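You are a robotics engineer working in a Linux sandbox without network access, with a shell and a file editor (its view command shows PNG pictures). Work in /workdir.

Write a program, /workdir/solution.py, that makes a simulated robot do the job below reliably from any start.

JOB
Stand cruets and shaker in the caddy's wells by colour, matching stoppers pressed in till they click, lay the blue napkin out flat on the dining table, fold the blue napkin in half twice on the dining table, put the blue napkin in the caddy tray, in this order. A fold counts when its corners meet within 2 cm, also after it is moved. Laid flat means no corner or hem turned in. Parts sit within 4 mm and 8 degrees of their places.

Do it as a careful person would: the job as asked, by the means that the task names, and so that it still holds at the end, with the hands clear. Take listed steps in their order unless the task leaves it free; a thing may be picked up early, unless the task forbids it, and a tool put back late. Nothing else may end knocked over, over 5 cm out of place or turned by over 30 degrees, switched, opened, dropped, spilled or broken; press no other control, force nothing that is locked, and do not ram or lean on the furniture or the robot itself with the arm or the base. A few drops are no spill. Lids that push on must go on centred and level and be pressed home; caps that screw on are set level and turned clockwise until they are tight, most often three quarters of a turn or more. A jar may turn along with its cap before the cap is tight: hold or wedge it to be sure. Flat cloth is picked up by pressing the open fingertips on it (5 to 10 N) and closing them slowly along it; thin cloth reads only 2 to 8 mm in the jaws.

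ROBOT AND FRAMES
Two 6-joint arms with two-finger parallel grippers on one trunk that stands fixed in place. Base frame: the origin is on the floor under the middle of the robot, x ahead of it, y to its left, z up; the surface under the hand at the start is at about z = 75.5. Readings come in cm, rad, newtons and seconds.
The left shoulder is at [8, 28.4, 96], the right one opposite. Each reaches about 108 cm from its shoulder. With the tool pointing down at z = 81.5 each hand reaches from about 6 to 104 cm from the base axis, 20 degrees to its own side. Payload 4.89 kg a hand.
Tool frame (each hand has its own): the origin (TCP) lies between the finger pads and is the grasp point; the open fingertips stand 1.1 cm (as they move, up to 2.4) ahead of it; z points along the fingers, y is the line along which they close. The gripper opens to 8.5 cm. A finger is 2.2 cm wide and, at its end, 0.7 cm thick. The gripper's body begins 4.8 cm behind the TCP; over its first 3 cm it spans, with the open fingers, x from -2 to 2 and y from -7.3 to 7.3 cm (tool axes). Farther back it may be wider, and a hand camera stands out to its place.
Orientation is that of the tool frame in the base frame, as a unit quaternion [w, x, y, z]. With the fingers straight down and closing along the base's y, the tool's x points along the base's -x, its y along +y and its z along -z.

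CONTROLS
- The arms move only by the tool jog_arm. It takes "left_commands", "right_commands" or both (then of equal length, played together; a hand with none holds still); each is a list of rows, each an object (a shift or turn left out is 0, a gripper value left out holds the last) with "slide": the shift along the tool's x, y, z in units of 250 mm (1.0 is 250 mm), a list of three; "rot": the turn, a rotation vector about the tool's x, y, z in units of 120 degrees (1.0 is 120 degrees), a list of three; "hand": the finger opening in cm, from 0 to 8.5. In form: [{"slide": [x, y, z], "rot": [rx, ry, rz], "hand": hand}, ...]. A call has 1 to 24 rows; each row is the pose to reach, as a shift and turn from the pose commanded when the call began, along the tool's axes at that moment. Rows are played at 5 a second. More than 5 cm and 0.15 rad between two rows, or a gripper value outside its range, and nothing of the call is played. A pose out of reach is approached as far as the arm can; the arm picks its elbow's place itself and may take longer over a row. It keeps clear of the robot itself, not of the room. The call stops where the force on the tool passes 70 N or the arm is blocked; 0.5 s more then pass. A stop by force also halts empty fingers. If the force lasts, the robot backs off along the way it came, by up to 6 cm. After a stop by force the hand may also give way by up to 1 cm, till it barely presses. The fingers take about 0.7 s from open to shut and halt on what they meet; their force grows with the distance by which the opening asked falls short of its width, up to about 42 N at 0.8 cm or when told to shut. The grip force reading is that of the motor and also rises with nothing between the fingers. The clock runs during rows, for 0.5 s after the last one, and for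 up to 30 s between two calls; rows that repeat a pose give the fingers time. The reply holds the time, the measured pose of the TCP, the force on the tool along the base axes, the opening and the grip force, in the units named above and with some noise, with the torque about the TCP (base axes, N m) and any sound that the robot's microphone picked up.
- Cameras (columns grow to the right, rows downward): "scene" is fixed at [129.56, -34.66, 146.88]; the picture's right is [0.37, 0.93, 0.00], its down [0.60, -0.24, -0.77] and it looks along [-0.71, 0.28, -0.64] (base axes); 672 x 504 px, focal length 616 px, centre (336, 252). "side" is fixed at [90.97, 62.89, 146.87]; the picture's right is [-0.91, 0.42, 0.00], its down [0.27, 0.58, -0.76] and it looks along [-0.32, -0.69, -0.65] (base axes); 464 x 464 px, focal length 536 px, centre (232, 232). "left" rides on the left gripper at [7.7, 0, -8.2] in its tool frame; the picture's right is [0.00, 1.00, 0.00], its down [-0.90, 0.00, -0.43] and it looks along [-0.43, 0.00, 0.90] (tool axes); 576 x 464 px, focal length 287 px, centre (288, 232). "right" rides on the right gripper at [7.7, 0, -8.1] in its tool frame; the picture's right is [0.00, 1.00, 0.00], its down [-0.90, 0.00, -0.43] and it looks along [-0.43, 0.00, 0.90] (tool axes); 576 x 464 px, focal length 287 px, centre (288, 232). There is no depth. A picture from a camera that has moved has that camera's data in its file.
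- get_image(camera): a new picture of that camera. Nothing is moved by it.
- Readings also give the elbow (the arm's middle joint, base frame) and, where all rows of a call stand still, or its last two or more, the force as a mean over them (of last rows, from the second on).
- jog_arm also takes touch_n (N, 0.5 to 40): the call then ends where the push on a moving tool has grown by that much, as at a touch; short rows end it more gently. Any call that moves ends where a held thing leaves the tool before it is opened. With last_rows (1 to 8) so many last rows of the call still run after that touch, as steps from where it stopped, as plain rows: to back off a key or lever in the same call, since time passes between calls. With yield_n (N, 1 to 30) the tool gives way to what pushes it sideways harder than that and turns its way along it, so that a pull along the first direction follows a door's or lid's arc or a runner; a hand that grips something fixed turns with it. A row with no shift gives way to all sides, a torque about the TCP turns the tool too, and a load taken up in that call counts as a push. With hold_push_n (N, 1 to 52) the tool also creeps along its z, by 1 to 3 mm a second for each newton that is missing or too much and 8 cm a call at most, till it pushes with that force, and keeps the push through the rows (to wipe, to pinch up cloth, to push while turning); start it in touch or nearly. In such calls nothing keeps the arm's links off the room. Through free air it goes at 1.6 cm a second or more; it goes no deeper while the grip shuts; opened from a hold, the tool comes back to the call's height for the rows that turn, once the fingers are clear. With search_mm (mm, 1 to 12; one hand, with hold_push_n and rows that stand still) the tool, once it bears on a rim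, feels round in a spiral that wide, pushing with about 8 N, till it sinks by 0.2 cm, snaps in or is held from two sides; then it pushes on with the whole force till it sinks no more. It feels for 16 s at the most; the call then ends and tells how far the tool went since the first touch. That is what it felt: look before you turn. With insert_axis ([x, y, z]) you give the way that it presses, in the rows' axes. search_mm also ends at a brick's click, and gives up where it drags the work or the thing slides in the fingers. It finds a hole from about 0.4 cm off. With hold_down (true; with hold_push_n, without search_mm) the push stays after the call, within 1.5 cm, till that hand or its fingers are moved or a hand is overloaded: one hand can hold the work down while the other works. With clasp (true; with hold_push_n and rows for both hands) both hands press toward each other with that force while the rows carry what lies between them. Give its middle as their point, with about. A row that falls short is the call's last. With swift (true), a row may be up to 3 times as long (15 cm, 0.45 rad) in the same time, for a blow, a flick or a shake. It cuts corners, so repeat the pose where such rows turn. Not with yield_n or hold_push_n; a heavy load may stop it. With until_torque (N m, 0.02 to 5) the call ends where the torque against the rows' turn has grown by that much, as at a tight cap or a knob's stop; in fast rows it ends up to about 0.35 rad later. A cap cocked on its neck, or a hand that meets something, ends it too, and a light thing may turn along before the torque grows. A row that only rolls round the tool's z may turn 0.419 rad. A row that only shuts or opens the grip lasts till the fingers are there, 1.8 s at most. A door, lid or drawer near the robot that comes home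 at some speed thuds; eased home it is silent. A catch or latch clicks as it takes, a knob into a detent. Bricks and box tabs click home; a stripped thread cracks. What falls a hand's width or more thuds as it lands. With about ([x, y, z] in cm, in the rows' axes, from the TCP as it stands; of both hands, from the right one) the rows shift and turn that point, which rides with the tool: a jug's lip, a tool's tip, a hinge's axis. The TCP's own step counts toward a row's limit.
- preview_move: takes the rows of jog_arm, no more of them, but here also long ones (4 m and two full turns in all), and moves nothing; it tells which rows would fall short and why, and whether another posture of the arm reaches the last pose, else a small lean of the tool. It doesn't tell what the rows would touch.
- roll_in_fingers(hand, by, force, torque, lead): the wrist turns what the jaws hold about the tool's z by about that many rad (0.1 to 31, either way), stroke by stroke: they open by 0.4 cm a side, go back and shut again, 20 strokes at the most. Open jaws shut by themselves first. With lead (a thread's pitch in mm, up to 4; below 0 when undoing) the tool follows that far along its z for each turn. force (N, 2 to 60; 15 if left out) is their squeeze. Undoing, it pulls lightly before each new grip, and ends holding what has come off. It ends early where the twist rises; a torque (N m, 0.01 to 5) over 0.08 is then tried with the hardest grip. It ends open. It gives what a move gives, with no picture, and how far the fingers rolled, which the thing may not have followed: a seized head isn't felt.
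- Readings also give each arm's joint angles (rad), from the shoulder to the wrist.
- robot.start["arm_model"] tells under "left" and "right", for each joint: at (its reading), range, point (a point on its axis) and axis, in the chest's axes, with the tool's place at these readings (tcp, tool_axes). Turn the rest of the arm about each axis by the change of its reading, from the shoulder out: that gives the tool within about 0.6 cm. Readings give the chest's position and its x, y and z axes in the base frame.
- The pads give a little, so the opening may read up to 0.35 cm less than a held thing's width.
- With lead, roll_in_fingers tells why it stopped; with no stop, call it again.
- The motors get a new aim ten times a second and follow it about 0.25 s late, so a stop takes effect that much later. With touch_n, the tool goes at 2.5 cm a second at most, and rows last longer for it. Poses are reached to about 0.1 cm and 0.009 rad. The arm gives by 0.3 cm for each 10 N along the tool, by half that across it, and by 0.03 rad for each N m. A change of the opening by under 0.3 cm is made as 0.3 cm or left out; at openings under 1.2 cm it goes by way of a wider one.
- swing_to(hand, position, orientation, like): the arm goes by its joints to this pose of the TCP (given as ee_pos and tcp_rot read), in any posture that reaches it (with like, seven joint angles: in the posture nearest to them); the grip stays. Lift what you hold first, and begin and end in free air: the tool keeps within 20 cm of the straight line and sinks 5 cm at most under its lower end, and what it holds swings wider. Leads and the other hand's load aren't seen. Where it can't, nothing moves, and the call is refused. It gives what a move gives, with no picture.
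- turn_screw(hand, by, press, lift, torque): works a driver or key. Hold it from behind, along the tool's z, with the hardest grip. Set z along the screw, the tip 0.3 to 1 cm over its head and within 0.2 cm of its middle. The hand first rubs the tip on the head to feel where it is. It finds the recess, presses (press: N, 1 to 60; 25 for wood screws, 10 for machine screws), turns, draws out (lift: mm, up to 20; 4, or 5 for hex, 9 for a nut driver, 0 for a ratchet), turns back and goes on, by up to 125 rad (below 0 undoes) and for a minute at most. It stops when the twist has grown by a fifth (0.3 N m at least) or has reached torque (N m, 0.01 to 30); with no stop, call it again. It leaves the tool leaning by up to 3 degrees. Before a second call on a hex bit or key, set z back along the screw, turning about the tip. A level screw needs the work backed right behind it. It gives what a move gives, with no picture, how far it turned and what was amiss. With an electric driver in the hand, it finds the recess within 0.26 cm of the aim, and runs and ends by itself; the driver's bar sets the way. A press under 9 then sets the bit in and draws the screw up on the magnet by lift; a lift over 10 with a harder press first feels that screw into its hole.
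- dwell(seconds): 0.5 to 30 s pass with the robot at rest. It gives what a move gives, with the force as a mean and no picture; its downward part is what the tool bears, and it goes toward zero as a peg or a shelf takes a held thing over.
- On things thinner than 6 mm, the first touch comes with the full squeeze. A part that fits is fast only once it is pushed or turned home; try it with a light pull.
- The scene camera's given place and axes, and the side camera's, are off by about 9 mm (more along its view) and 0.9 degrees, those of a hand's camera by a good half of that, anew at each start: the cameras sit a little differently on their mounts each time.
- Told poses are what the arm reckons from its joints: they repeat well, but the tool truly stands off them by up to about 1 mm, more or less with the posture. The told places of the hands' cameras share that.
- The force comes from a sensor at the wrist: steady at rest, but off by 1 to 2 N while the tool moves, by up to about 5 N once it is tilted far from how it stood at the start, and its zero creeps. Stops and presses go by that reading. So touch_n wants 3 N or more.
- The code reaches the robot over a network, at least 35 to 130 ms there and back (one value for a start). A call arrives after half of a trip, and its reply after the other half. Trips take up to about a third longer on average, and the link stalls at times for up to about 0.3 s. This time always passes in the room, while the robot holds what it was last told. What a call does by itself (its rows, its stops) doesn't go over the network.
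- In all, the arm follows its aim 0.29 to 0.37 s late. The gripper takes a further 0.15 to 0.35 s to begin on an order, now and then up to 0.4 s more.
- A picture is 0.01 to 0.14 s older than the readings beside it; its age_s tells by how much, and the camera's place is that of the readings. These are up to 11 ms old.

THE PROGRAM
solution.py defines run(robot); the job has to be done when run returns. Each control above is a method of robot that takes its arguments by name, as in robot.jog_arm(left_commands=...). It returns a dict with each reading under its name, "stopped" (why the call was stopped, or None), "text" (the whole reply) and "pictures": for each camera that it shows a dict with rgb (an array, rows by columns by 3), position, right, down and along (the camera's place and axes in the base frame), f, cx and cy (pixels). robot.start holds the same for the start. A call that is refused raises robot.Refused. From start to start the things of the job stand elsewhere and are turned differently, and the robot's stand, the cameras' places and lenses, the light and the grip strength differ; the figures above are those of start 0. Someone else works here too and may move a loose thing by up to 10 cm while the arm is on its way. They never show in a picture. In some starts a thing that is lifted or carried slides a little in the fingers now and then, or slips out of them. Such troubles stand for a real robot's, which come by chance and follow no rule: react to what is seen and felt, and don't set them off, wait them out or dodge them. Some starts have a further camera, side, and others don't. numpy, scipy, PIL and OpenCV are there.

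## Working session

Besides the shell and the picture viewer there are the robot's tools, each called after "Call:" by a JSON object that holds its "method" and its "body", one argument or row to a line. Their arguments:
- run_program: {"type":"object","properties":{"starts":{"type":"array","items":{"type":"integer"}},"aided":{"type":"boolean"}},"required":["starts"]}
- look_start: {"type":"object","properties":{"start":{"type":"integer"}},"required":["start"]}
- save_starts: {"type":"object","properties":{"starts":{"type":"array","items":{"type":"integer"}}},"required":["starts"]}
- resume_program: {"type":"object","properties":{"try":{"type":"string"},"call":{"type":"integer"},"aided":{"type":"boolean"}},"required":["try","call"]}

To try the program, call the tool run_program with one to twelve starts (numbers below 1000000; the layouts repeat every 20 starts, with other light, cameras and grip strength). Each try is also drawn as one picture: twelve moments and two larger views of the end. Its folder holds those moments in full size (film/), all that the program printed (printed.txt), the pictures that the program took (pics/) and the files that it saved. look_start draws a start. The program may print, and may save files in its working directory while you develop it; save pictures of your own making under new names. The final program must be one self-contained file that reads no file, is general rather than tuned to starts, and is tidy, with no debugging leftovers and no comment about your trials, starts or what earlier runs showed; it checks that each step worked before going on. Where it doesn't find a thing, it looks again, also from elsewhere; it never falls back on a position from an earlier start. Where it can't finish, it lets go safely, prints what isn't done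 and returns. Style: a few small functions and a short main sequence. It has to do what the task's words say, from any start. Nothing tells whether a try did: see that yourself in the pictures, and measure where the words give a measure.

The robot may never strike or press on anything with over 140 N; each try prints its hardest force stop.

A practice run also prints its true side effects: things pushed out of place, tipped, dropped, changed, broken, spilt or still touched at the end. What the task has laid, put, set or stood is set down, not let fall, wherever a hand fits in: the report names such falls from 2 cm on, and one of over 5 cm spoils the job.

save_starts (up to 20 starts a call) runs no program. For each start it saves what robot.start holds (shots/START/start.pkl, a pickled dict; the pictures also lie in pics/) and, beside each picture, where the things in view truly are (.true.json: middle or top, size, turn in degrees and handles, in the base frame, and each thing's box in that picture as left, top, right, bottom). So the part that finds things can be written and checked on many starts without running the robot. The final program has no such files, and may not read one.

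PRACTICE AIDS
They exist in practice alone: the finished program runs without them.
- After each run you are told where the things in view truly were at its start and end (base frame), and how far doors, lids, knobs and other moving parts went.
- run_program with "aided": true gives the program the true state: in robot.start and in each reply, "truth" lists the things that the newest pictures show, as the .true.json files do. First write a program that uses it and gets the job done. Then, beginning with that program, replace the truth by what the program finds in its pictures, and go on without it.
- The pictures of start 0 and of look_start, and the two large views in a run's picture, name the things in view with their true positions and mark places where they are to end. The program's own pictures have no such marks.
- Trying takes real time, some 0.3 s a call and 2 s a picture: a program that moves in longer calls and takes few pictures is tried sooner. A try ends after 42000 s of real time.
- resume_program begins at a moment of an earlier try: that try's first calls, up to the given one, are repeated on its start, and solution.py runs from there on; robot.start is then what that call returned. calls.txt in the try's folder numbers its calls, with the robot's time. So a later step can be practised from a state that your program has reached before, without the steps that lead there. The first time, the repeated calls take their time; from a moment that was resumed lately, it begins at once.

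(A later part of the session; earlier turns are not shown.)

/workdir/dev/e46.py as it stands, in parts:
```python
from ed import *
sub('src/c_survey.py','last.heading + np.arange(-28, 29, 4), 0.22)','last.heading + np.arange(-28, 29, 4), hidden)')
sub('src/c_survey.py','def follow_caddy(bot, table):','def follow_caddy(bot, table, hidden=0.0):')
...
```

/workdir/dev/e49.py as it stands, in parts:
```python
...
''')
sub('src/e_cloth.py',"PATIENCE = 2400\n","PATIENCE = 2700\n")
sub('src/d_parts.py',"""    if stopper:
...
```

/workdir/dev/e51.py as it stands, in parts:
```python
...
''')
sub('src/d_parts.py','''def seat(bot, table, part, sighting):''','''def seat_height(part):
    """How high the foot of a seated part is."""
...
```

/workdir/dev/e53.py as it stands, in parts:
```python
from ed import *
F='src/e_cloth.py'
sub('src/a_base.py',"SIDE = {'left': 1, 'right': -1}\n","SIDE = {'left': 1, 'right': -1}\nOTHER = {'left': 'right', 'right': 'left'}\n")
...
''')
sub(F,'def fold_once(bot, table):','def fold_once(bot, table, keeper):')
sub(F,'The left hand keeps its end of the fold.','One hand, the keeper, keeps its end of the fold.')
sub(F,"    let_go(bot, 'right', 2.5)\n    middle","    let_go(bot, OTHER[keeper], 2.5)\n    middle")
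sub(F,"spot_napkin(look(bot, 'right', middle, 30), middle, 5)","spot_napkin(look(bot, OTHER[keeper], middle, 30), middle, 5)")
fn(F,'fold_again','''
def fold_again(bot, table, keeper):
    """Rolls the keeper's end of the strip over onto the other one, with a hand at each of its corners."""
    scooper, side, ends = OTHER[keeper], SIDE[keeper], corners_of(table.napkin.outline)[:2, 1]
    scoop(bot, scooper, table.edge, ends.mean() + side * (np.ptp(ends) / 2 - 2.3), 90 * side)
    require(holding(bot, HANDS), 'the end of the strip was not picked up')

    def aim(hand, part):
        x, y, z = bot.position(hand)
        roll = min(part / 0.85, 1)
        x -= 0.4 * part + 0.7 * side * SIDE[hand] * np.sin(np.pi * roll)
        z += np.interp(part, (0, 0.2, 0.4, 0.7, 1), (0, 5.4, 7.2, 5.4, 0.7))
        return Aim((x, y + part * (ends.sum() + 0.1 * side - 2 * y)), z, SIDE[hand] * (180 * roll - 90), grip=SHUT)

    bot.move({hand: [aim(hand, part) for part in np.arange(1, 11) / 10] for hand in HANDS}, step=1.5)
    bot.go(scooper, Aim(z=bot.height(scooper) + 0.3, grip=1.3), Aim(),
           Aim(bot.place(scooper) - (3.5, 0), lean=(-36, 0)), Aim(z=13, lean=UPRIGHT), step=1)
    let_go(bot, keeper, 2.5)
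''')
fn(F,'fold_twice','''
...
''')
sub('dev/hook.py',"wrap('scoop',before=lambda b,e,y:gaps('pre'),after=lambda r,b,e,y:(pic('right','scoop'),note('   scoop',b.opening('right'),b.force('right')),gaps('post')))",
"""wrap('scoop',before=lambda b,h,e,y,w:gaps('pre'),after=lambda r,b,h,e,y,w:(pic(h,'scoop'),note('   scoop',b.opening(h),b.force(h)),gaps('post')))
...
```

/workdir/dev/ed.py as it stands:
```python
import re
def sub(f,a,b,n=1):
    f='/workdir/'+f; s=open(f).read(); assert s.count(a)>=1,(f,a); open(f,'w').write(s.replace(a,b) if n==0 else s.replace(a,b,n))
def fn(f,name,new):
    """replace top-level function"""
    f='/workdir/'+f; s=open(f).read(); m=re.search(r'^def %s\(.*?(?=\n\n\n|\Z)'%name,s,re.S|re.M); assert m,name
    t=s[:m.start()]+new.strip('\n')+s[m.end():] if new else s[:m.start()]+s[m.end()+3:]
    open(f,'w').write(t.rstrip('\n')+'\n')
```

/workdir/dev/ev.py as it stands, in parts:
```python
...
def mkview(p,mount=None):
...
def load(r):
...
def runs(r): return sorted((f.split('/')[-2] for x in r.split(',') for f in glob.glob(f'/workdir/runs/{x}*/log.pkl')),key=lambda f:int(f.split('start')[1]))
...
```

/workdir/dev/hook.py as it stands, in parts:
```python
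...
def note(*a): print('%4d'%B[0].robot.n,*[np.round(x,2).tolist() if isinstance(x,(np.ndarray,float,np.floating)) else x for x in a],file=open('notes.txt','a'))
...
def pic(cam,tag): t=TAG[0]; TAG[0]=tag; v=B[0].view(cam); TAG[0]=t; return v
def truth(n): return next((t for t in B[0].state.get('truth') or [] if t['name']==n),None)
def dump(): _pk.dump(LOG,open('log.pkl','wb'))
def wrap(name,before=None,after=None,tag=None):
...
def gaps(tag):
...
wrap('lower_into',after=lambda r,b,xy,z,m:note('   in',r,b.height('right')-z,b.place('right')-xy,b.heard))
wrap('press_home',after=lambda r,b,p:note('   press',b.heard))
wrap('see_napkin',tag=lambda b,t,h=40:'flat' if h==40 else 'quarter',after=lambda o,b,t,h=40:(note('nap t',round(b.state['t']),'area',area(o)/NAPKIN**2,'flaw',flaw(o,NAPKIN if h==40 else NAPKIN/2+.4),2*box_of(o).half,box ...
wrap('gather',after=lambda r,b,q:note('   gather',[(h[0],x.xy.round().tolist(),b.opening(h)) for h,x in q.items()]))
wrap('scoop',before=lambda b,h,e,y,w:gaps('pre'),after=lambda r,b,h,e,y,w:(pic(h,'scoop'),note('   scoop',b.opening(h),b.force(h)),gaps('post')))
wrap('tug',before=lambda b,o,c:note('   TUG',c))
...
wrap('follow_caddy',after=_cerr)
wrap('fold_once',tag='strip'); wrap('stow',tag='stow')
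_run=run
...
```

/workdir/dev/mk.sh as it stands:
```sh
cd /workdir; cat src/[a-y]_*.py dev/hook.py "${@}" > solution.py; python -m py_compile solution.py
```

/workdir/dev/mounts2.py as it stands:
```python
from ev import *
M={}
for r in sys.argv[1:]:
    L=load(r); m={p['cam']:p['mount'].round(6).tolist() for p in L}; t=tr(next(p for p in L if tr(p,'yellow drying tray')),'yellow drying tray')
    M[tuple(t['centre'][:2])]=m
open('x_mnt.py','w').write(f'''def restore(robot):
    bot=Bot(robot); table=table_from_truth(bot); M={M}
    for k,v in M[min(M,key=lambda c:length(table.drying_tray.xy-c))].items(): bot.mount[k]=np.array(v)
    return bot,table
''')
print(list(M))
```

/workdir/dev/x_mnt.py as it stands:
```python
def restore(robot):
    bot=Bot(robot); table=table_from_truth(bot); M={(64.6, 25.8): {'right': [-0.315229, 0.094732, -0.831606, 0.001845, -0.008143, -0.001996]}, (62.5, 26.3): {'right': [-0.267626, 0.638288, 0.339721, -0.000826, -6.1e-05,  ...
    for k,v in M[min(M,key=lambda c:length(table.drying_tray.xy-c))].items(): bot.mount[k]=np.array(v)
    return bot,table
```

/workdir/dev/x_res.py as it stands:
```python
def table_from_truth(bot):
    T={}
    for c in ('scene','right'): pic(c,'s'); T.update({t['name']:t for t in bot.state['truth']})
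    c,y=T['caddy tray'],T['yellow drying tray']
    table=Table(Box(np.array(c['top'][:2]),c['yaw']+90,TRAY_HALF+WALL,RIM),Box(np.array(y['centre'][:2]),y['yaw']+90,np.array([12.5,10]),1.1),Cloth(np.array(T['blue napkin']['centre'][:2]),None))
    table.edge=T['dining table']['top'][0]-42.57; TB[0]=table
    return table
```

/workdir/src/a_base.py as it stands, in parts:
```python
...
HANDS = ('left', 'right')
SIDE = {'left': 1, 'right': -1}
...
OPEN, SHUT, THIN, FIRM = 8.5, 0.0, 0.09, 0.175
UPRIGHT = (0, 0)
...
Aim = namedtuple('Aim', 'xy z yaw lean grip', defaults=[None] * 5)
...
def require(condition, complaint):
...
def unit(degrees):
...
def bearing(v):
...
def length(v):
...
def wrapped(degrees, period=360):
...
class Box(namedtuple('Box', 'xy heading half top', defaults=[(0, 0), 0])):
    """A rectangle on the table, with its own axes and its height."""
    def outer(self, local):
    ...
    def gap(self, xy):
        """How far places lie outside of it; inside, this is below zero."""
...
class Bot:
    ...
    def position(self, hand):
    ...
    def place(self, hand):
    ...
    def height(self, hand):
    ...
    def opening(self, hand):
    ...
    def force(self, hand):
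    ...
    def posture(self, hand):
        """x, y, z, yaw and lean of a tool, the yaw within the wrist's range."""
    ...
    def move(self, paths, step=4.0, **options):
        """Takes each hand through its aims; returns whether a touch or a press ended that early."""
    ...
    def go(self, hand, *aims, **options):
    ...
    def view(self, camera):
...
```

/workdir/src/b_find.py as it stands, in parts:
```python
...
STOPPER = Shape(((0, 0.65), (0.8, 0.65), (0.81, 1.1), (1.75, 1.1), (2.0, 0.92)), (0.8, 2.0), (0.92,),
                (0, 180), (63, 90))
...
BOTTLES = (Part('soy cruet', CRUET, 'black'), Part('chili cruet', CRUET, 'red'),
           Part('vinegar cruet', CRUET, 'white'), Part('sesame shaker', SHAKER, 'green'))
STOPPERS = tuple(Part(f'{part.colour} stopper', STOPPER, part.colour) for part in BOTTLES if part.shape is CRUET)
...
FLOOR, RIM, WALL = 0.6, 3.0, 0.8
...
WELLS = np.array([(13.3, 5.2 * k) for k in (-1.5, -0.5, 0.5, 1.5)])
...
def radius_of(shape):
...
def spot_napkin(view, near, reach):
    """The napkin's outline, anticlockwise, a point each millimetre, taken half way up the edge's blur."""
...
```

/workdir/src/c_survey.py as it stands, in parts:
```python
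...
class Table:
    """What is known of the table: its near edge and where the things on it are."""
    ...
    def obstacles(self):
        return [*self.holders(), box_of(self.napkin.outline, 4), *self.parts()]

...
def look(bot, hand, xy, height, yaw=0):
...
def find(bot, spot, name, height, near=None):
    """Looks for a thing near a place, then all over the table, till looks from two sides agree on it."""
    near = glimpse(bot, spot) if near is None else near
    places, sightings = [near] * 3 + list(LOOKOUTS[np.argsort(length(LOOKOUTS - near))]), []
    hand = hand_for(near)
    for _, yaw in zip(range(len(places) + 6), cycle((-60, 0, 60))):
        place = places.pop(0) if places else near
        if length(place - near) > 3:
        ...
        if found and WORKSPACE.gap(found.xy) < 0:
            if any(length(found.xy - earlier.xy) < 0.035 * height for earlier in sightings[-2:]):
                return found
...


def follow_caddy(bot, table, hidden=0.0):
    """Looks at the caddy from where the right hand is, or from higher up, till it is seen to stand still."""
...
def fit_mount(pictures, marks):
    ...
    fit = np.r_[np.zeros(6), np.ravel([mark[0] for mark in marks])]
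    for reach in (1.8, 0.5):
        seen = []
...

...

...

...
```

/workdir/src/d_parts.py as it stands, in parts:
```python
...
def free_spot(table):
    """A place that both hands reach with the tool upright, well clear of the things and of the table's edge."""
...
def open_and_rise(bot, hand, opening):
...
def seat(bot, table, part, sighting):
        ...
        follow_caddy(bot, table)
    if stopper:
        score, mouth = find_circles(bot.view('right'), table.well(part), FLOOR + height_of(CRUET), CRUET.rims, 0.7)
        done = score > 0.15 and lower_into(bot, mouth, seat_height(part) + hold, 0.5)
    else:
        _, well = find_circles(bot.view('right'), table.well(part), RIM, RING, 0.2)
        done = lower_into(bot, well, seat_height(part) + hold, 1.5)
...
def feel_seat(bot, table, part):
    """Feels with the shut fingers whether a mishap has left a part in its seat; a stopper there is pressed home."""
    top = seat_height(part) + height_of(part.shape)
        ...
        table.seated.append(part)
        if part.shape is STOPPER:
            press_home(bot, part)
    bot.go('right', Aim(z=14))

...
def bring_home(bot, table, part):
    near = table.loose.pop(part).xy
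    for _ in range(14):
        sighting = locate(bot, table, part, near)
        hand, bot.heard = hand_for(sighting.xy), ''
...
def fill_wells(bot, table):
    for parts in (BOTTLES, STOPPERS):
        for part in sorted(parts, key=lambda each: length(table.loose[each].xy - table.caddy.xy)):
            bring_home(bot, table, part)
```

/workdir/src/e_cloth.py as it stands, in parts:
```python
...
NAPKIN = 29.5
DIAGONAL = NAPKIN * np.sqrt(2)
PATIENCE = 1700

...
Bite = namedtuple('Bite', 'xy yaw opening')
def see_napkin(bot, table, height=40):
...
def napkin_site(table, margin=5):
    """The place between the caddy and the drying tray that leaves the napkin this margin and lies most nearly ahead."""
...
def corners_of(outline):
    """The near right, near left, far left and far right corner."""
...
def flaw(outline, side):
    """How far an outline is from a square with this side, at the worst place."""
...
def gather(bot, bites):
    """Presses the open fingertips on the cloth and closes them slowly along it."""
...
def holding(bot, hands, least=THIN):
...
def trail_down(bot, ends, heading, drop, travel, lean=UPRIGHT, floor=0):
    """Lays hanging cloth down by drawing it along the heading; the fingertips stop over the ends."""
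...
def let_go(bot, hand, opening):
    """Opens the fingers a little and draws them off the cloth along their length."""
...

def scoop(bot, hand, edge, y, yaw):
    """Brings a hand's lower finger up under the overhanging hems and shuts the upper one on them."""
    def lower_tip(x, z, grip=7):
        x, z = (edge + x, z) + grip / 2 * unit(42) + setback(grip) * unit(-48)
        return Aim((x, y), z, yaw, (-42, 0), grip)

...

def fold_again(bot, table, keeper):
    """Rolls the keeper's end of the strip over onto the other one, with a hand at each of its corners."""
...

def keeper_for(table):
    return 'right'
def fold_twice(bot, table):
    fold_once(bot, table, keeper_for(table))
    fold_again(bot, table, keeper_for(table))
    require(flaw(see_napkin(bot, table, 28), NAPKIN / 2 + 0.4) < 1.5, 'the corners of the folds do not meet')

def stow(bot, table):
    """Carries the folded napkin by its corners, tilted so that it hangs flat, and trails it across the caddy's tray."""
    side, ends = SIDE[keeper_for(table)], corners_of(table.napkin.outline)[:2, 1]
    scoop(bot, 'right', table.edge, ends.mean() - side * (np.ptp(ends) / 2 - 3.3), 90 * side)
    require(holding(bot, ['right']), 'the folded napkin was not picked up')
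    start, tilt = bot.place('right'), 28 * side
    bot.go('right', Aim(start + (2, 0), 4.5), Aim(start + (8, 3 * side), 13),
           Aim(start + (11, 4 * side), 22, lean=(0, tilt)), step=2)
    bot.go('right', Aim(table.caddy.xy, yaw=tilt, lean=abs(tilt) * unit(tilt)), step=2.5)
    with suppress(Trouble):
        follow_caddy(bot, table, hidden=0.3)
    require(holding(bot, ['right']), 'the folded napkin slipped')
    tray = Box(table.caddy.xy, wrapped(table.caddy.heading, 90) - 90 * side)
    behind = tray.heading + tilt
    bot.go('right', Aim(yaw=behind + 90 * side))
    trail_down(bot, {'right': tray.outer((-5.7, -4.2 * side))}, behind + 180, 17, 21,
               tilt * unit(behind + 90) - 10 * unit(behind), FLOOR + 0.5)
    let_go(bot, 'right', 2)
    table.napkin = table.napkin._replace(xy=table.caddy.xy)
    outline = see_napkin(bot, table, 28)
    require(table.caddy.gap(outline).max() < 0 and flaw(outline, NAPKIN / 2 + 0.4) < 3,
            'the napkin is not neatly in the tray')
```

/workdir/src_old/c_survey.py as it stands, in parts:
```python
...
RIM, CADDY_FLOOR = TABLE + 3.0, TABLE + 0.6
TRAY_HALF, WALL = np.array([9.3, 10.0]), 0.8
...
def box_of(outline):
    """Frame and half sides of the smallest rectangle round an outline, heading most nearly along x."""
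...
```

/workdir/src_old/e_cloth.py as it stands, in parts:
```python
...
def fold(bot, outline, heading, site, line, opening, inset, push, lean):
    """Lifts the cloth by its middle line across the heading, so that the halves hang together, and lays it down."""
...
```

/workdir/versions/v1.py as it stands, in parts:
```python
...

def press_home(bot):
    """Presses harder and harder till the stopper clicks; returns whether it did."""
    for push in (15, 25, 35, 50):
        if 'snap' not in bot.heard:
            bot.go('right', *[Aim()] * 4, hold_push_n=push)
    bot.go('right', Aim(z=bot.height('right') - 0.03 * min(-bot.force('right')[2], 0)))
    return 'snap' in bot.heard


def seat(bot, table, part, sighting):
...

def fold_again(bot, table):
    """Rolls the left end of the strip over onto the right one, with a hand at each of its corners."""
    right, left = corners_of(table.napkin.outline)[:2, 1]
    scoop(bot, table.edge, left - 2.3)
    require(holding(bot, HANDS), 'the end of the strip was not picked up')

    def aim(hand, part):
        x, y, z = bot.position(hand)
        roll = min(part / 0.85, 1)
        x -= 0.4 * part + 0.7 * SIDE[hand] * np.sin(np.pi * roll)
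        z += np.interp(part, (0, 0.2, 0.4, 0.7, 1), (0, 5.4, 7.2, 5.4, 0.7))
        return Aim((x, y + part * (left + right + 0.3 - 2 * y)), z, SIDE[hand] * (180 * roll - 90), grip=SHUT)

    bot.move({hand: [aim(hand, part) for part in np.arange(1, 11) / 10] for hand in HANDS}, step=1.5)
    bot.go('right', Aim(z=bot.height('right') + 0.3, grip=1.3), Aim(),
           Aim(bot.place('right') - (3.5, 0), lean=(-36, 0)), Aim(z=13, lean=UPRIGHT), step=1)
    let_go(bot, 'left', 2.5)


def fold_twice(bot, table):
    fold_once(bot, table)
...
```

```bash
cd /workdir/dev; python - <<'E'
from ed import *
sub('src/c_survey.py',"            if any(length(found.xy - earlier.xy) < 0.035 * height for earlier in sightings[-2:]):",
"            tolerance = (0.03 + 0.005 * len(sightings)) * height\n            if any(length(found.xy - earlier.xy) < tolerance for earlier in sightings[-2:]):")
sub('src/c_survey.py',"box_of(self.napkin.outline, 4)","box_of(self.napkin.outline, 5)")
sub('src/c_survey.py',"for reach in (1.8, 0.5):","for reach in (2.3, 0.5):")
fn('src/d_parts.py','press_home','''
def press_home(bot):
    """Presses harder and harder till the stopper clicks; returns whether it did."""
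    for push in (15, 25, 35, 50):
        if 'snap' not in bot.heard:
            bot.go('right', *[Aim()] * 4, hold_push_n=push)
    bot.go('right', Aim(z=bot.height('right') - 0.03 * min(-bot.force('right')[2], 0)))
    return 'snap' in bot.heard
''')
sub('src/d_parts.py',"""    if stopper:
        press_home(bot, part)
    open_and_rise(bot, 'right', 2 * radius_of(part.shape) + 1.4)
    table.seated.append(part)
""","""    if not stopper or press_home(bot):
        table.seated.append(part)
    open_and_rise(bot, 'right', 2 * radius_of(part.shape) + 1.4)
""")
sub('src/d_parts.py',"""        if part.shape is STOPPER:
            press_home(bot, part)
""","""        if part.shape is STOPPER and not any(press_home(bot) for _ in range(3)):
            print(f'The {part.name} is in its cruet, but gave no click.')
""")
sub('src/d_parts.py',"Feels with the shut fingers whether a mishap has left a part in its seat; a stopper there is pressed home.","Feels with the shut fingers whether a part is in its seat after all; a stopper there is pressed home.")
sub('src/d_parts.py',"""    near = table.loose.pop(part).xy
    for _ in range(14):""","""    near = table.loose.pop(part).xy
    table.napkin = spot_napkin(bot.view('scene'), table.napkin.xy, 12) or table.napkin
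    for _ in range(20):""")
sub('dev/hook.py',"wrap('press_home',after=lambda r,b,p:","wrap('press_home',after=lambda r,b:")
E
cat > t20.py <<'E'
from ev import *
# free spot by scene outline vs hand outline
for r in runs(sys.argv[1]):
    L=load(r); T={t['name']:t for t in L[0]['truth']}
    c,y=T['caddy tray'],T['yellow drying tray']; nx=np.array(T['blue napkin']['centre'][:2])
    sc=[p for p in L if p['cam']=='scene'][2]; k=[i for i,p in enumerate(L) if p is sc][0]
    hs=[p for p in L[k+1:k+5] if p['tag']=='survey'][-1]
    out=[]
    for p in (hs,sc):
        n=spot_napkin(mkview(p),nx,12)
        t=Table(Box(np.array(c['top'][:2]),c['yaw']+90,TRAY_HALF+WALL,RIM),Box(np.array(y['centre'][:2]),y['yaw']+90,np.array([12.5,10]),1.1),n); t.edge=T['dining table']['top'][0]-42.57
        b=box_of(n.outline); out+= [np.round(b.xy,0),np.round(b.half,0),round(b.heading),free_spot(t).round()]
    print(r,t.edge.__round__(),*out)
E
python t20.py 066; python t20.py 043
```

```text
066_start120 42 [69. -2.] [10. 12.] -22 [ 63. -19.] [69. -5.] [10. 12.] -25 [58. 10.]
066_start121 42 [69.  4.] [ 9. 12.] -22 [ 67. -15.] [68.  6.] [11. 10.] 6 [76. -9.]
066_start125 42 [70. -6.] [ 9. 12.] -22 [ 62. -24.] [69. -8.] [10. 13.] -22 [ 58. -25.]
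066_start128 52 [80. -6.] [ 9. 12.] -22 [67.  5.] [76. -4.] [12. 11.] 24 [ 63. -23.]
066_start129 42 [ 70. -12.] [ 9. 12.] -22 [ 57. -28.] [72. -8.] [10. 12.] -2 [ 59. -27.]
066_start132 47 [75. 10.] [10. 13.] -21 [ 74. -10.] [72.  8.] [10. 13.] -13 [ 70. -10.]
066_start133 42 [ 70. -12.] [ 9. 12.] -22 [ 58. -28.] [ 68. -11.] [10. 12.] -24 [ 59. -27.]
066_start134 42 [69. -1.] [10. 13.] -21 [ 63. -19.] [67.  2.] [10. 12.] 0 [ 70. -17.]
066_start135 42 [ 70. -12.] [10. 12.] -22 [59.  1.] [ 67. -15.] [10. 15.] -21 [56.  1.]
066_start136 42 [69. -7.] [10. 13.] -22 [ 61. -25.] [ 70. -10.] [10. 13.] -22 [59.  3.]
066_start137 42 [70. -2.] [10. 13.] -22 [ 64. -20.] [69. -1.] [11. 12.] -23 [ 66. -20.]
066_start138 42 [69.  9.] [ 9. 12.] -22 [ 66. -10.] [67.  9.] [11. 11.] 18 [77. -8.]
043_start2 52 [80. -2.] [10. 12.] -22 [ 70. -17.] [79. -5.] [10. 14.] -23 [68.  9.]
043_start5 42 [69. -7.] [10. 13.] -22 [ 62. -24.] [47.  1.] [10. 22.] 0 [77. -7.]
043_start7 47 [74.  3.] [ 9. 12.] -22 [ 71. -15.] [71.  0.] [ 9. 15.] -23 [60. 14.]
043_start9 42 [ 69. -11.] [10. 13.] -21 [ 57. -28.] [ 69. -15.] [10. 14.] -23 [58.  0.]
043_start10 42 [69. -2.] [10. 13.] -22 [ 66. -20.] [70. -0.] [10. 12.] -4 [ 68. -18.]
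043_start11 42 [70.  3.] [10. 13.] -21 [ 66. -15.] [70.  4.] [10. 12.] -13 [ 71. -15.]
043_start13 42 [ 69. -12.] [10. 13.] -22 [ 58. -28.] [ 71. -13.] [10. 13.] -2 [56.  1.]
043_start15 42 [68. -9.] [10. 12.] -4 [ 58. -27.] [65. -9.] [12. 11.] 31 [ 56. -29.]
043_start16 42 [69. -7.] [10. 13.] -22 [ 61. -25.] [67. -5.] [11. 11.] 25 [ 60. -26.]
043_start17 42 [70. -2.] [10. 12.] -22 [ 66. -20.] [68.  0.] [10. 12.] 5 [ 68. -18.]
043_start18 42 [69.  7.] [10. 13.] -22 [ 62. -10.] [70.  7.] [10. 13.] -20 [ 62. -10.]
043_start19 42 [69. -2.] [10. 13.] -22 [ 65. -21.] [70. -0.] [10. 12.] -21 [ 67. -19.]
```

```bash
cd /workdir/dev; python - <<'E'
from ed import *
sub('src/d_parts.py',"""    table.napkin = spot_napkin(bot.view('scene'), table.napkin.xy, 12) or table.napkin
""","")
sub('src/d_parts.py',"""    for parts in (BOTTLES, STOPPERS):
""","""    for parts in (BOTTLES, STOPPERS):
        see_napkin(bot, table)
""")
E
python mounts2.py 066_start133 066_start129 066_start120; cat > x_w.py <<'E'
def run(robot):
    bot,table=restore(robot)
    table.wells=dict(zip(('a','b','c','d'),WELLS)); w=table.caddy.outer(WELLS); table.wells['white']=WELLS[np.argmin(length(w-bot.place('right')))]
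    part=STOPPERS[2]
    def st(): pic('scene','s'); note('stopper',truth('white stopper')['centre'],bot.position('right'),bot.force('right'),bot.opening('right'))
    try:
        st()
        for push in (15,25,35,50):
            bot.go('right', *[Aim()] * 4, hold_push_n=push); st()
        bot.go('right', Aim(z=bot.height('right') - 0.03 * min(-bot.force('right')[2], 0))); st()
        open_and_rise(bot, 'right', 3.6); bot.heard=''
        feel_seat(bot,table,part); st()
    except Trouble: pass
    finally: dump()
E
sh mk.sh dev/x_res.py dev/x_mnt.py dev/x_w.py
```

```text
[(65.5, 16.6), (64.9, 17.0), (62.8, 26.0)]
```

Call:
{"method": "resume_program", "body": {
  "try": "066_start133",
  "call": 205,
  "aided": true
}}

```text
start 133: the program ran to its end; ended at 481 s after 25 calls; force stops 0; side effects: none; picture: runs/067_start133/film.png
truly, at the start (base frame, cm): table caddy middle [64.7, -46.7, 77.0], turned -91.0 degrees; soy cruet middle [65.7, 12.1, 80.0], turned -94.0 degrees; vinegar cruet middle [73.7, 20.6, 80.0], turned -94.0 degrees; chili cruet middle [73.2, 11.6, 80.0], turned -94.0 degrees; sesame shaker middle [66.2, 21.0, 79.2], turned -94.0 degrees; black stopper middle [58.8, 22.5, 77.0], turned -94.0 degrees; white stopper middle [58.1, 11.5, 77.0], turned -94.0 degrees; red stopper middle [58.5, 17.0, 77.0], turned -94.0 degrees; blue napkin middle [66.5, -12.8, 77.4], its own corners [[57.6, -19.1, 75.7], [60.0, -10.1, 75.6], [64.3, 1.4, 77.3], [77.2, -18.6, 75.6]], 33% lying open; dining table top [85.0, -15.0, 75.5], turned 90.0 degrees; caddy tray top [61.6, -46.6, 76.1], turned -91.0 degrees; yellow drying tray middle [65.5, 16.6, 76.0], turned -94.0 degrees
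truly, at the end (base frame, cm): table caddy middle [64.7, -46.7, 77.0], turned -91.0 degrees; soy cruet middle [75.1, -39.0, 80.1], turned -79.0 degrees; vinegar cruet middle [75.1, -44.3, 80.1], turned -95.0 degrees; chili cruet middle [74.9, -49.5, 80.1], turned -94.0 degrees; sesame shaker middle [74.8, -54.7, 79.3], turned -96.0 degrees; black stopper middle [58.8, 22.5, 77.0], turned -94.0 degrees; white stopper middle [75.1, -44.3, 84.3], turned -114.0 degrees; red stopper middle [58.5, 17.0, 77.0], turned -94.0 degrees; blue napkin middle [66.5, -12.8, 77.4], its own corners [[57.6, -19.1, 75.7], [60.0, -10.1, 75.6], [64.3, 1.4, 77.3], [77.2, -18.6, 75.6]], 33% lying open; dining table top [85.0, -15.0, 75.5], turned 90.0 degrees; caddy tray top [61.6, -46.6, 76.1], turned -91.0 degrees; yellow drying tray middle [65.5, 16.6, 76.0], turned -94.0 degrees
```

```bash
cd /workdir/dev; cat ../runs/067_start133/notes.txt
```

```text
   3 stopper [74.9, -44.3, 84.4] [74.94, -44.38, 8.98] [0.6, 0.0, 1.0] 2.16
   5 stopper [75.0, -44.3, 84.4] [75.0, -44.37, 8.96] [-0.7, -0.8, 14.2] 2.16
   7 stopper [75.1, -44.3, 84.4] [75.07, -44.44, 8.93] [-2.1, -0.5, 25.8] 2.16
   9 stopper [75.1, -44.3, 84.4] [75.05, -44.37, 8.63] [-2.5, -0.1, 31.0] 2.16
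  11 stopper [75.1, -44.3, 84.4] [75.08, -44.38, 8.59] [-4.7, 1.0, 49.0] 2.16
  13 stopper [75.1, -44.3, 84.4] [75.04, -44.38, 8.62] [-0.1, 0.3, 21.9] 2.16
  22 HEARD snap
  23    press snap
  24    FEEL white stopper True
  25 stopper [75.1, -44.3, 84.3] [75.12, -44.19, 13.3] [0.5, -0.2, -0.2] 0.0
```

```bash
cd /workdir/dev; cat > x_w.py <<'E'
def run(robot):
    bot,table=restore(robot)
    keeper='right'; side=-1; scooper='left'
    K=np.array(truth('blue napkin')['own_corners']); total=-21.8
    P={h:bot.position(h) for h in HANDS}
    def st(tag):
        pic('scene','s'); K=np.array(truth('blue napkin')['own_corners'])-(table.edge,0,75.5); note(tag,K[[1,2]].ravel(),'|',K[[0,3]].ravel(),'|',bot.posture('left').round(1),bot.posture('right').round(1))
    def aim(hand, part):
        x, y, z = P[hand]
        roll = min(part / 0.85, 1)
        x -= 0.4 * part + 0.7 * side * SIDE[hand] * np.sin(np.pi * roll)
        z += np.interp(part, (0, 0.2, 0.4, 0.7, 1), (0, 5.4, 7.2, 5.4, 0.7))
        return Aim((x, y + part * (total + 0.1 * side - 2 * y)), z, SIDE[hand] * (180 * roll - 90), grip=SHUT)
    try:
        st(0)
        for part in np.arange(1,11)/10:
            bot.move({h:[aim(h,part)] for h in HANDS},step=1.5); st(part)
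        bot.go(scooper, Aim(z=bot.height(scooper) + 0.3, grip=1.3), Aim(), Aim(bot.place(scooper) - (3.5, 0), lean=(-36, 0)), Aim(z=13, lean=UPRIGHT), step=1); st('s')
        let_go(bot, keeper, 2.5); st('k')
    except Trouble: pass
    finally: dump()
E
sh mk.sh dev/x_res.py dev/x_mnt.py dev/x_w.py
```

```text
(no output)
```

Call:
{"method": "resume_program", "body": {
  "try": "066_start133",
  "call": 321,
  "aided": true
}}

```text
start 133: the program ran to its end; ended at 764 s after 28 calls; force stops 0; side effects: none; picture: runs/068_start133/film.png
truly, at the start (base frame, cm): table caddy middle [64.7, -46.7, 77.0], turned -91.0 degrees; soy cruet middle [65.7, 12.1, 80.0], turned -94.0 degrees; vinegar cruet middle [73.7, 20.6, 80.0], turned -94.0 degrees; chili cruet middle [73.2, 11.6, 80.0], turned -94.0 degrees; sesame shaker middle [66.2, 21.0, 79.2], turned -94.0 degrees; black stopper middle [58.8, 22.5, 77.0], turned -94.0 degrees; white stopper middle [58.1, 11.5, 77.0], turned -94.0 degrees; red stopper middle [58.5, 17.0, 77.0], turned -94.0 degrees; blue napkin middle [66.5, -12.8, 77.4], its own corners [[57.6, -19.1, 75.7], [60.0, -10.1, 75.6], [64.3, 1.4, 77.3], [77.2, -18.6, 75.6]], 33% lying open; dining table top [85.0, -15.0, 75.5], turned 90.0 degrees; caddy tray top [61.6, -46.6, 76.1], turned -91.0 degrees; yellow drying tray middle [65.5, 16.6, 76.0], turned -94.0 degrees
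truly, at the end (base frame, cm): table caddy middle [64.7, -46.7, 77.0], turned -91.0 degrees; soy cruet middle [75.1, -39.0, 80.1], turned -79.0 degrees; vinegar cruet middle [75.0, -44.3, 80.1], turned -95.0 degrees; chili cruet middle [75.0, -49.5, 80.1], turned -94.0 degrees; sesame shaker middle [74.8, -54.7, 79.3], turned -96.0 degrees; black stopper middle [75.1, -39.0, 84.3], turned -95.0 degrees; white stopper middle [75.0, -44.3, 84.4], turned -114.0 degrees; red stopper middle [75.0, -49.5, 84.3], turned -66.0 degrees; blue napkin middle [48.3, -2.9, 75.8], its own corners [[41.4, 4.2, 75.5], [41.8, 4.4, 75.6], [41.7, 4.5, 75.5], [42.1, 4.2, 76.2]], 26% lying open; dining table top [85.0, -15.0, 75.5], turned 90.0 degrees; caddy tray top [61.6, -46.6, 76.1], turned -91.0 degrees; yellow drying tray middle [65.5, 16.6, 76.0], turned -94.0 degrees
```

```bash
cd /workdir/dev; cat ../runs/068_start133/notes.txt
```

```text
   3 0 [-0.73, 3.8, 0.1, -0.73, 3.9, -0.2] | [-0.63, -25.6, 1.9, -0.13, -25.3, 1.2] | [42.9, -23.4, 0.6, -89.8, -42.5, 0.1] [55.0, -23.5, 0.8, 90.2, 30.2, -0.2]
   5 0.1 [-0.63, 3.9, 0.2, -0.73, 4.0, -0.2] | [0.07, -22.9, 5.0, 0.57, -22.7, 4.2] | [43.0, -21.0, 3.2, -68.9, -42.2, -0.2] [54.7, -21.0, 3.4, 68.9, 30.2, -0.2]
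   7 0.2 [-0.63, 4.0, 0.2, -0.73, 4.1, -0.2] | [0.67, -20.0, 8.2, 1.17, -19.8, 7.5] | [43.2, -18.4, 6.0, -47.8, -42.1, -0.2] [54.5, -18.4, 6.2, 47.7, 30.2, 0.0]
   9 0.3 [-0.63, 4.1, 0.2, -0.73, 4.2, -0.2] | [1.17, -16.8, 9.5, 1.67, -16.8, 8.7] | [43.3, -15.9, 6.9, -26.4, -42.0, -0.0] [54.2, -16.0, 7.1, 26.2, 30.1, -0.0]
  11 0.4 [-0.63, 4.2, 0.2, -0.63, 4.3, -0.2] | [1.37, -13.6, 10.4, 1.87, -13.7, 9.7] | [43.4, -13.5, 7.8, -5.3, -42.0, -0.1] [54.1, -13.5, 8.0, 5.6, 30.1, -0.3]
  13 0.5 [-0.63, 4.3, 0.2, -0.63, 4.4, -0.2] | [1.27, -10.3, 9.8, 1.87, -10.4, 9.2] | [43.4, -11.0, 7.3, 16.0, -42.3, -0.3] [54.1, -11.0, 7.3, -16.0, 30.4, -0.1]
  15 0.6 [-0.63, 4.3, 0.2, -0.63, 4.4, -0.2] | [0.77, -7.2, 8.9, 1.37, -7.2, 8.3] | [43.2, -8.4, 6.6, 37.3, -42.1, -0.2] [54.2, -8.4, 6.8, -37.2, 30.3, -0.1]
  17 0.7 [-0.63, 4.3, 0.2, -0.63, 4.4, -0.2] | [0.17, -4.3, 7.9, 0.87, -4.3, 7.3] | [43.0, -6.0, 6.0, 58.1, -42.2, -0.1] [54.3, -5.9, 6.1, -58.4, 30.2, -0.0]
  19 0.8 [-0.63, 4.3, 0.2, -0.63, 4.4, -0.2] | [-0.53, -1.5, 5.9, 0.07, -1.4, 5.3] | [42.8, -3.4, 4.4, 79.4, -42.5, 0.1] [54.5, -3.4, 4.7, -79.3, 30.2, -0.2]
  21 0.9 [-0.63, 4.3, 0.2, -0.63, 4.4, -0.2] | [-1.03, 0.9, 4.2, -0.33, 1.1, 3.5] | [42.6, -1.0, 2.9, 89.9, -42.4, -0.1] [54.4, -0.9, 3.0, -89.7, 30.6, -0.0]
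  23 1.0 [-0.63, 4.4, 0.2, -0.73, 4.5, 0.0] | [-1.13, 3.4, 2.6, -0.43, 3.6, 2.0] | [42.5, 1.5, 1.4, 90.0, -42.5, -0.1] [54.5, 1.6, 1.4, -90.2, 30.7, -0.1]
  25 s [-0.63, 4.4, 0.1, -0.73, 4.5, 0.0] | [-1.03, 4.2, 0.1, -0.33, 4.3, 0.7] | [38.9, 1.5, 13.0, 90.0, 0.4, 0.1] [54.8, 1.6, 1.5, -90.3, 30.2, -0.4]
  28 k [-0.63, 4.4, 0.1, -0.73, 4.5, 0.0] | [-1.03, 4.2, 0.0, -0.33, 4.2, 0.7] | [38.9, 1.5, 13.0, 90.0, 0.3, 0.0] [56.8, 1.6, 14.6, -90.3, 0.2, -0.0]
```

```bash
cd /workdir/dev; cat > x_w.py <<'E'
ZS=((0, 0.2, 0.4, 0.7, 1), (0, 5.4, 7.2, 5.4, 0.7)); STEP=1.5
def run(robot):
    bot,table=restore(robot)
    keeper='right'; side=-1; scooper='left'
    K=np.array(truth('blue napkin')['own_corners']); total=K[:,1].sum()/2-0.1
    P={h:bot.position(h) for h in HANDS}
    def st(tag):
        pic('scene','s'); K=np.array(truth('blue napkin')['own_corners'])-(table.edge,0,75.5); note(tag,K[[1,2]].ravel(),'|',K[[0,3]].ravel())
    def aim(hand, part):
        x, y, z = P[hand]
        roll = min(part / 0.85, 1)
        x -= 0.4 * part + 0.7 * side * SIDE[hand] * np.sin(np.pi * roll)
        z += np.interp(part, *ZS)
        return Aim((x, y + part * (total + 0.1 * side - 2 * y)), z, SIDE[hand] * (180 * roll - 90), grip=SHUT)
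    try:
        st(0)
        bot.move({h:[aim(h,part) for part in np.arange(1,11)/10] for h in HANDS},step=STEP); st(1)
        bot.go(scooper, Aim(z=bot.height(scooper) + 0.3, grip=1.3), Aim(), Aim(bot.place(scooper) - (3.5, 0), lean=(-36, 0)), Aim(z=13, lean=UPRIGHT), step=1); st('s')
        let_go(bot, keeper, 2.5); st('k')
    except Trouble: pass
    finally: dump()
E
sh mk.sh dev/x_res.py dev/x_mnt.py dev/x_w.py
```

```text
(no output)
```

Call:
{"method": "resume_program", "body": {
  "try": "066_start133",
  "call": 321,
  "aided": true
}}

```text
start 133: the program ran to its end; ended at 758 s after 11 calls; force stops 0; side effects: none; picture: runs/069_start133/film.png
truly, at the start (base frame, cm): table caddy middle [64.7, -46.7, 77.0], turned -91.0 degrees; soy cruet middle [65.7, 12.1, 80.0], turned -94.0 degrees; vinegar cruet middle [73.7, 20.6, 80.0], turned -94.0 degrees; chili cruet middle [73.2, 11.6, 80.0], turned -94.0 degrees; sesame shaker middle [66.2, 21.0, 79.2], turned -94.0 degrees; black stopper middle [58.8, 22.5, 77.0], turned -94.0 degrees; white stopper middle [58.1, 11.5, 77.0], turned -94.0 degrees; red stopper middle [58.5, 17.0, 77.0], turned -94.0 degrees; blue napkin middle [66.5, -12.8, 77.4], its own corners [[57.6, -19.1, 75.7], [60.0, -10.1, 75.6], [64.3, 1.4, 77.3], [77.2, -18.6, 75.6]], 33% lying open; dining table top [85.0, -15.0, 75.5], turned 90.0 degrees; caddy tray top [61.6, -46.6, 76.1], turned -91.0 degrees; yellow drying tray middle [65.5, 16.6, 76.0], turned -94.0 degrees
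truly, at the end (base frame, cm): table caddy middle [64.7, -46.7, 77.0], turned -91.0 degrees; soy cruet middle [75.1, -39.0, 80.1], turned -79.0 degrees; vinegar cruet middle [75.0, -44.3, 80.1], turned -95.0 degrees; chili cruet middle [75.0, -49.5, 80.1], turned -94.0 degrees; sesame shaker middle [74.8, -54.7, 79.3], turned -96.0 degrees; black stopper middle [75.1, -39.0, 84.3], turned -95.0 degrees; white stopper middle [75.0, -44.3, 84.4], turned -114.0 degrees; red stopper middle [75.0, -49.5, 84.3], turned -66.0 degrees; blue napkin middle [48.0, -1.9, 75.9], its own corners [[41.3, 4.3, 75.5], [42.5, 6.2, 75.9], [42.5, 6.4, 75.9], [42.1, 4.5, 75.8]], 26% lying open; dining table top [85.0, -15.0, 75.5], turned 90.0 degrees; caddy tray top [61.6, -46.6, 76.1], turned -91.0 degrees; yellow drying tray middle [65.5, 16.6, 76.0], turned -94.0 degrees
```

```bash
cd /workdir/dev; cat ../runs/069_start133/notes.txt
```

```text
   3 0 [-0.73, 3.8, 0.1, -0.73, 3.9, -0.2] | [-0.63, -25.6, 1.9, -0.13, -25.3, 1.2]
   6 1 [0.07, 6.2, 0.4, -0.03, 6.3, 0.2] | [-1.03, 3.5, 2.6, -0.33, 3.7, 2.0]
   8 s [0.07, 6.2, 0.5, 0.07, 6.4, 0.4] | [-1.13, 4.3, 0.0, -0.33, 4.5, 0.3]
  11 k [0.07, 6.2, 0.4, 0.07, 6.4, 0.4] | [-1.13, 4.3, 0.0, -0.33, 4.5, 0.3]
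```

```bash
cd /workdir/dev; sed -i '1s/.*/ZS=((0, 0.2, 0.4, 0.7, 1), (0, 7.4, 9.4, 6.4, 0.7)); STEP=1.5/' x_w.py; sh mk.sh dev/x_res.py dev/x_mnt.py dev/x_w.py
```

```text
(no output)
```

Call:
{"method": "resume_program", "body": {
  "try": "066_start133",
  "call": 321,
  "aided": true
}}

```text
start 133: the program ran to its end; ended at 759 s after 11 calls; force stops 0; side effects: none; picture: runs/070_start133/film.png
truly, at the start (base frame, cm): table caddy middle [64.7, -46.7, 77.0], turned -91.0 degrees; soy cruet middle [65.7, 12.1, 80.0], turned -94.0 degrees; vinegar cruet middle [73.7, 20.6, 80.0], turned -94.0 degrees; chili cruet middle [73.2, 11.6, 80.0], turned -94.0 degrees; sesame shaker middle [66.2, 21.0, 79.2], turned -94.0 degrees; black stopper middle [58.8, 22.5, 77.0], turned -94.0 degrees; white stopper middle [58.1, 11.5, 77.0], turned -94.0 degrees; red stopper middle [58.5, 17.0, 77.0], turned -94.0 degrees; blue napkin middle [66.5, -12.8, 77.4], its own corners [[57.6, -19.1, 75.7], [60.0, -10.1, 75.6], [64.3, 1.4, 77.3], [77.2, -18.6, 75.6]], 33% lying open; dining table top [85.0, -15.0, 75.5], turned 90.0 degrees; caddy tray top [61.6, -46.6, 76.1], turned -91.0 degrees; yellow drying tray middle [65.5, 16.6, 76.0], turned -94.0 degrees
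truly, at the end (base frame, cm): table caddy middle [64.7, -46.7, 77.0], turned -91.0 degrees; soy cruet middle [75.1, -39.0, 80.1], turned -79.0 degrees; vinegar cruet middle [75.0, -44.3, 80.1], turned -95.0 degrees; chili cruet middle [75.0, -49.5, 80.1], turned -94.0 degrees; sesame shaker middle [74.8, -54.7, 79.3], turned -96.0 degrees; black stopper middle [75.1, -39.0, 84.3], turned -95.0 degrees; white stopper middle [75.0, -44.3, 84.4], turned -114.0 degrees; red stopper middle [75.0, -49.5, 84.3], turned -66.0 degrees; blue napkin middle [48.3, -2.9, 75.8], its own corners [[41.2, 4.3, 75.5], [41.8, 4.2, 75.5], [41.7, 4.3, 75.4], [42.0, 4.2, 76.1]], 26% lying open; dining table top [85.0, -15.0, 75.5], turned 90.0 degrees; caddy tray top [61.6, -46.6, 76.1], turned -91.0 degrees; yellow drying tray middle [65.5, 16.6, 76.0], turned -94.0 degrees
```

```bash
cd /workdir/dev; cat ../runs/070_start133/notes.txt; sed -i '1s/.*/ZS=((0, 0.2, 0.4, 0.7, 1), (0, 5.4, 7.2, 5.4, 0.7)); STEP=0.6/' x_w.py; sh mk.sh dev/x_res.py dev/x_mnt.py dev/x_w.py
```

```text
   3 0 [-0.73, 3.8, 0.1, -0.73, 3.9, -0.2] | [-0.63, -25.6, 1.9, -0.13, -25.3, 1.2]
   6 1 [-0.63, 4.2, 0.2, -0.73, 4.3, 0.2] | [-1.13, 3.5, 2.5, -0.43, 3.7, 1.9]
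   8 s [-0.63, 4.2, 0.1, -0.73, 4.3, -0.1] | [-1.13, 4.3, 0.0, -0.43, 4.3, 0.6]
  11 k [-0.63, 4.2, 0.0, -0.73, 4.3, -0.1] | [-1.23, 4.3, 0.0, -0.43, 4.2, 0.6]
```

Call:
{"method": "resume_program", "body": {
  "try": "066_start133",
  "call": 321,
  "aided": true
}}

```text
start 133: the program ran to its end; ended at 764 s after 12 calls; force stops 0; side effects: none; picture: runs/071_start133/film.png
truly, at the start (base frame, cm): table caddy middle [64.7, -46.7, 77.0], turned -91.0 degrees; soy cruet middle [65.7, 12.1, 80.0], turned -94.0 degrees; vinegar cruet middle [73.7, 20.6, 80.0], turned -94.0 degrees; chili cruet middle [73.2, 11.6, 80.0], turned -94.0 degrees; sesame shaker middle [66.2, 21.0, 79.2], turned -94.0 degrees; black stopper middle [58.8, 22.5, 77.0], turned -94.0 degrees; white stopper middle [58.1, 11.5, 77.0], turned -94.0 degrees; red stopper middle [58.5, 17.0, 77.0], turned -94.0 degrees; blue napkin middle [66.5, -12.8, 77.4], its own corners [[57.6, -19.1, 75.7], [60.0, -10.1, 75.6], [64.3, 1.4, 77.3], [77.2, -18.6, 75.6]], 33% lying open; dining table top [85.0, -15.0, 75.5], turned 90.0 degrees; caddy tray top [61.6, -46.6, 76.1], turned -91.0 degrees; yellow drying tray middle [65.5, 16.6, 76.0], turned -94.0 degrees
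truly, at the end (base frame, cm): table caddy middle [64.7, -46.7, 77.0], turned -91.0 degrees; soy cruet middle [75.1, -39.0, 80.1], turned -79.0 degrees; vinegar cruet middle [75.0, -44.3, 80.1], turned -95.0 degrees; chili cruet middle [75.0, -49.5, 80.1], turned -94.0 degrees; sesame shaker middle [74.8, -54.7, 79.3], turned -96.0 degrees; black stopper middle [75.1, -39.0, 84.3], turned -95.0 degrees; white stopper middle [75.0, -44.3, 84.4], turned -114.0 degrees; red stopper middle [75.0, -49.5, 84.3], turned -66.0 degrees; blue napkin middle [48.3, -2.8, 75.8], its own corners [[41.3, 4.3, 75.5], [41.8, 4.5, 75.5], [41.7, 4.6, 75.4], [42.0, 4.3, 76.1]], 26% lying open; dining table top [85.0, -15.0, 75.5], turned 90.0 degrees; caddy tray top [61.6, -46.6, 76.1], turned -91.0 degrees; yellow drying tray middle [65.5, 16.6, 76.0], turned -94.0 degrees
```

```bash
cd /workdir/dev; cat ../runs/071_start133/notes.txt
```

```text
   3 0 [-0.73, 3.8, 0.1, -0.73, 3.9, -0.2] | [-0.63, -25.6, 1.9, -0.13, -25.3, 1.2]
   7 1 [-0.63, 4.5, 0.1, -0.73, 4.6, -0.1] | [-1.13, 3.6, 2.5, -0.43, 3.7, 1.9]
   9 s [-0.63, 4.5, 0.0, -0.73, 4.6, -0.1] | [-1.13, 4.3, 0.0, -0.43, 4.3, 0.6]
  12 k [-0.63, 4.5, 0.0, -0.73, 4.6, -0.1] | [-1.13, 4.3, 0.0, -0.43, 4.3, 0.6]
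```

```bash
cd /workdir/dev; python - <<'E'
from ed import *
f='src/e_cloth.py'
fn(f,'keeper_for','')
sub(f,"PATIENCE = 1700","PATIENCE = 2700")
sub(f,"def scoop(bot, hand, edge, y, yaw):","def scoop(bot, hand, edge, y):")
sub(f,"return Aim((x, y), z, yaw, (-42, 0), grip)","return Aim((x, y), z, -90, (-42, 0), grip)")
fn(f,'fold_once','''
def fold_once(bot, table):
    """Lifts the napkin by its middle line, so that the halves hang together, and lays it along the table's edge.

    The right hand keeps its end of the fold.
    """
    site, corners = napkin_site(table, 1.8), corners_of(table.napkin.outline)
    ends = {'left': corners[[1, 2]].mean(0) + (0.05, 0), 'right': corners[[0, 3]].mean(0) + (0.3, 0)}
    across = bearing(ends['left'] - ends['right'])
    gather(bot, {hand: Bite(end - 2 * SIDE[hand] * unit(across), across - 90 - 90 * SIDE[hand], 4)
                 for hand, end in ends.items()})
    require(holding(bot, HANDS), 'the middle of the napkin was not picked up')
    ys = {hand: site[1] + SIDE[hand] * length(bot.place('left') - bot.place('right')) / 2 for hand in HANDS}
    bot.move({hand: [Aim(z=16.7), Aim((table.edge + 10, y), yaw=-90 * SIDE[hand])] for hand, y in ys.items()}, step=2)
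    require(holding(bot, HANDS), 'the napkin slipped')
    trail_down(bot, {hand: np.array([table.edge + 12.7, y]) for hand, y in ys.items()}, 0, 12.7, 17, (30, 0))
    let_go(bot, 'left', 2.5)
    middle = np.array([table.edge + 5, site[1]])
    table.napkin = spot_napkin(look(bot, 'left', middle, 30), middle, 5) or table.napkin
    hem = corners_of(table.napkin.outline)[:2]
    require(abs(length(hem[1] - hem[0]) - NAPKIN) < 1.2 and abs(hem[:, 0] - table.edge + 0.6).max() < 1,
            'the first fold does not lie along the edge')
''')
fn(f,'fold_again','''
def fold_again(bot, table):
    """Rolls the strip's right end over onto its left one, with a hand at each of its corners."""
    right_end, left_end = corners_of(table.napkin.outline)[:2, 1]
    scoop(bot, 'left', table.edge, right_end + 2.3)
    require(holding(bot, HANDS), 'the end of the strip was not picked up')

    def aim(hand, part):
        x, y, z = bot.position(hand)
        roll = min(part / 0.85, 1)
        x += 0.7 * SIDE[hand] * np.sin(np.pi * roll) - 0.65 * part
        y += part * (right_end + left_end - 2 * y - 0.1)
        z += np.interp(part, (0, 0.2, 0.4, 0.7, 1), (0, 7.2, 9.4, 6.4, 0.7))
        return Aim((x, y), z, SIDE[hand] * (180 * roll - 90), grip=SHUT)

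    bot.move({hand: [aim(hand, part) for part in np.arange(1, 11) / 10] for hand in HANDS}, step=1)
    bot.go('left', Aim(z=bot.height('left') + 0.3, grip=1.3), Aim(),
           Aim(bot.place('left') - (3.5, 0), lean=(-36, 0)), Aim(z=13, lean=UPRIGHT), step=1)
    let_go(bot, 'right', 2.5)
''')
sub(f,"fold_once(bot, table, keeper_for(table))","fold_once(bot, table)")
sub(f,"fold_again(bot, table, keeper_for(table))","fold_again(bot, table)")
fn(f,'stow','''
def stow(bot, table):
    """Carries the folded napkin by its corners, tilted so that it hangs flat, and trails it across the caddy's tray."""
    scoop(bot, 'right', table.edge, corners_of(table.napkin.outline)[1, 1] - 3.3)
    require(holding(bot, ['right']), 'the folded napkin was not picked up')
    start, tilt = bot.place('right'), 28
    bot.go('right', Aim(start + (2, 0), 4.5), Aim(start + (8, -3), 13), Aim(start + (11, -4), 22, lean=(0, -tilt)),
           step=2)
    bot.go('right', Aim(table.caddy.xy, yaw=-tilt, lean=tilt * unit(-tilt)), step=2.5)
    with suppress(Trouble):
        follow_caddy(bot, table, hidden=0.3)
    require(holding(bot, ['right']), 'the folded napkin slipped')
    tray = Box(table.caddy.xy, wrapped(table.caddy.heading, 90) + 90)
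    behind = tray.heading - tilt
    bot.go('right', Aim(yaw=behind - 90))
    trail_down(bot, {'right': tray.outer((-5.7, 4.2))}, behind + 180, 17, 21,
               tilt * unit(behind - 90) - 10 * unit(behind), FLOOR + 0.5)
    let_go(bot, 'right', 2)
    table.napkin = table.napkin._replace(xy=table.caddy.xy)
    outline = see_napkin(bot, table, 28)
    require(table.caddy.gap(outline).max() < 0 and flaw(outline, NAPKIN / 2 + 0.4) < 3,
            'the napkin is not neatly in the tray')
''')
sub('dev/hook.py',"before=lambda b,h,e,y,w:gaps('pre'),after=lambda r,b,h,e,y,w:","before=lambda b,h,e,y:gaps('pre'),after=lambda r,b,h,e,y:")
E
sed -i 's/PATIENCE = 2700/PATIENCE = 2000/' ../src/e_cloth.py; sh mk.sh; sed -i 's/PATIENCE = 2000/PATIENCE = 2700/' ../src/e_cloth.py; awk 'length>120' ../src/*.py; grep -n keeper ../src/*.py
```

```text
(no output)
```

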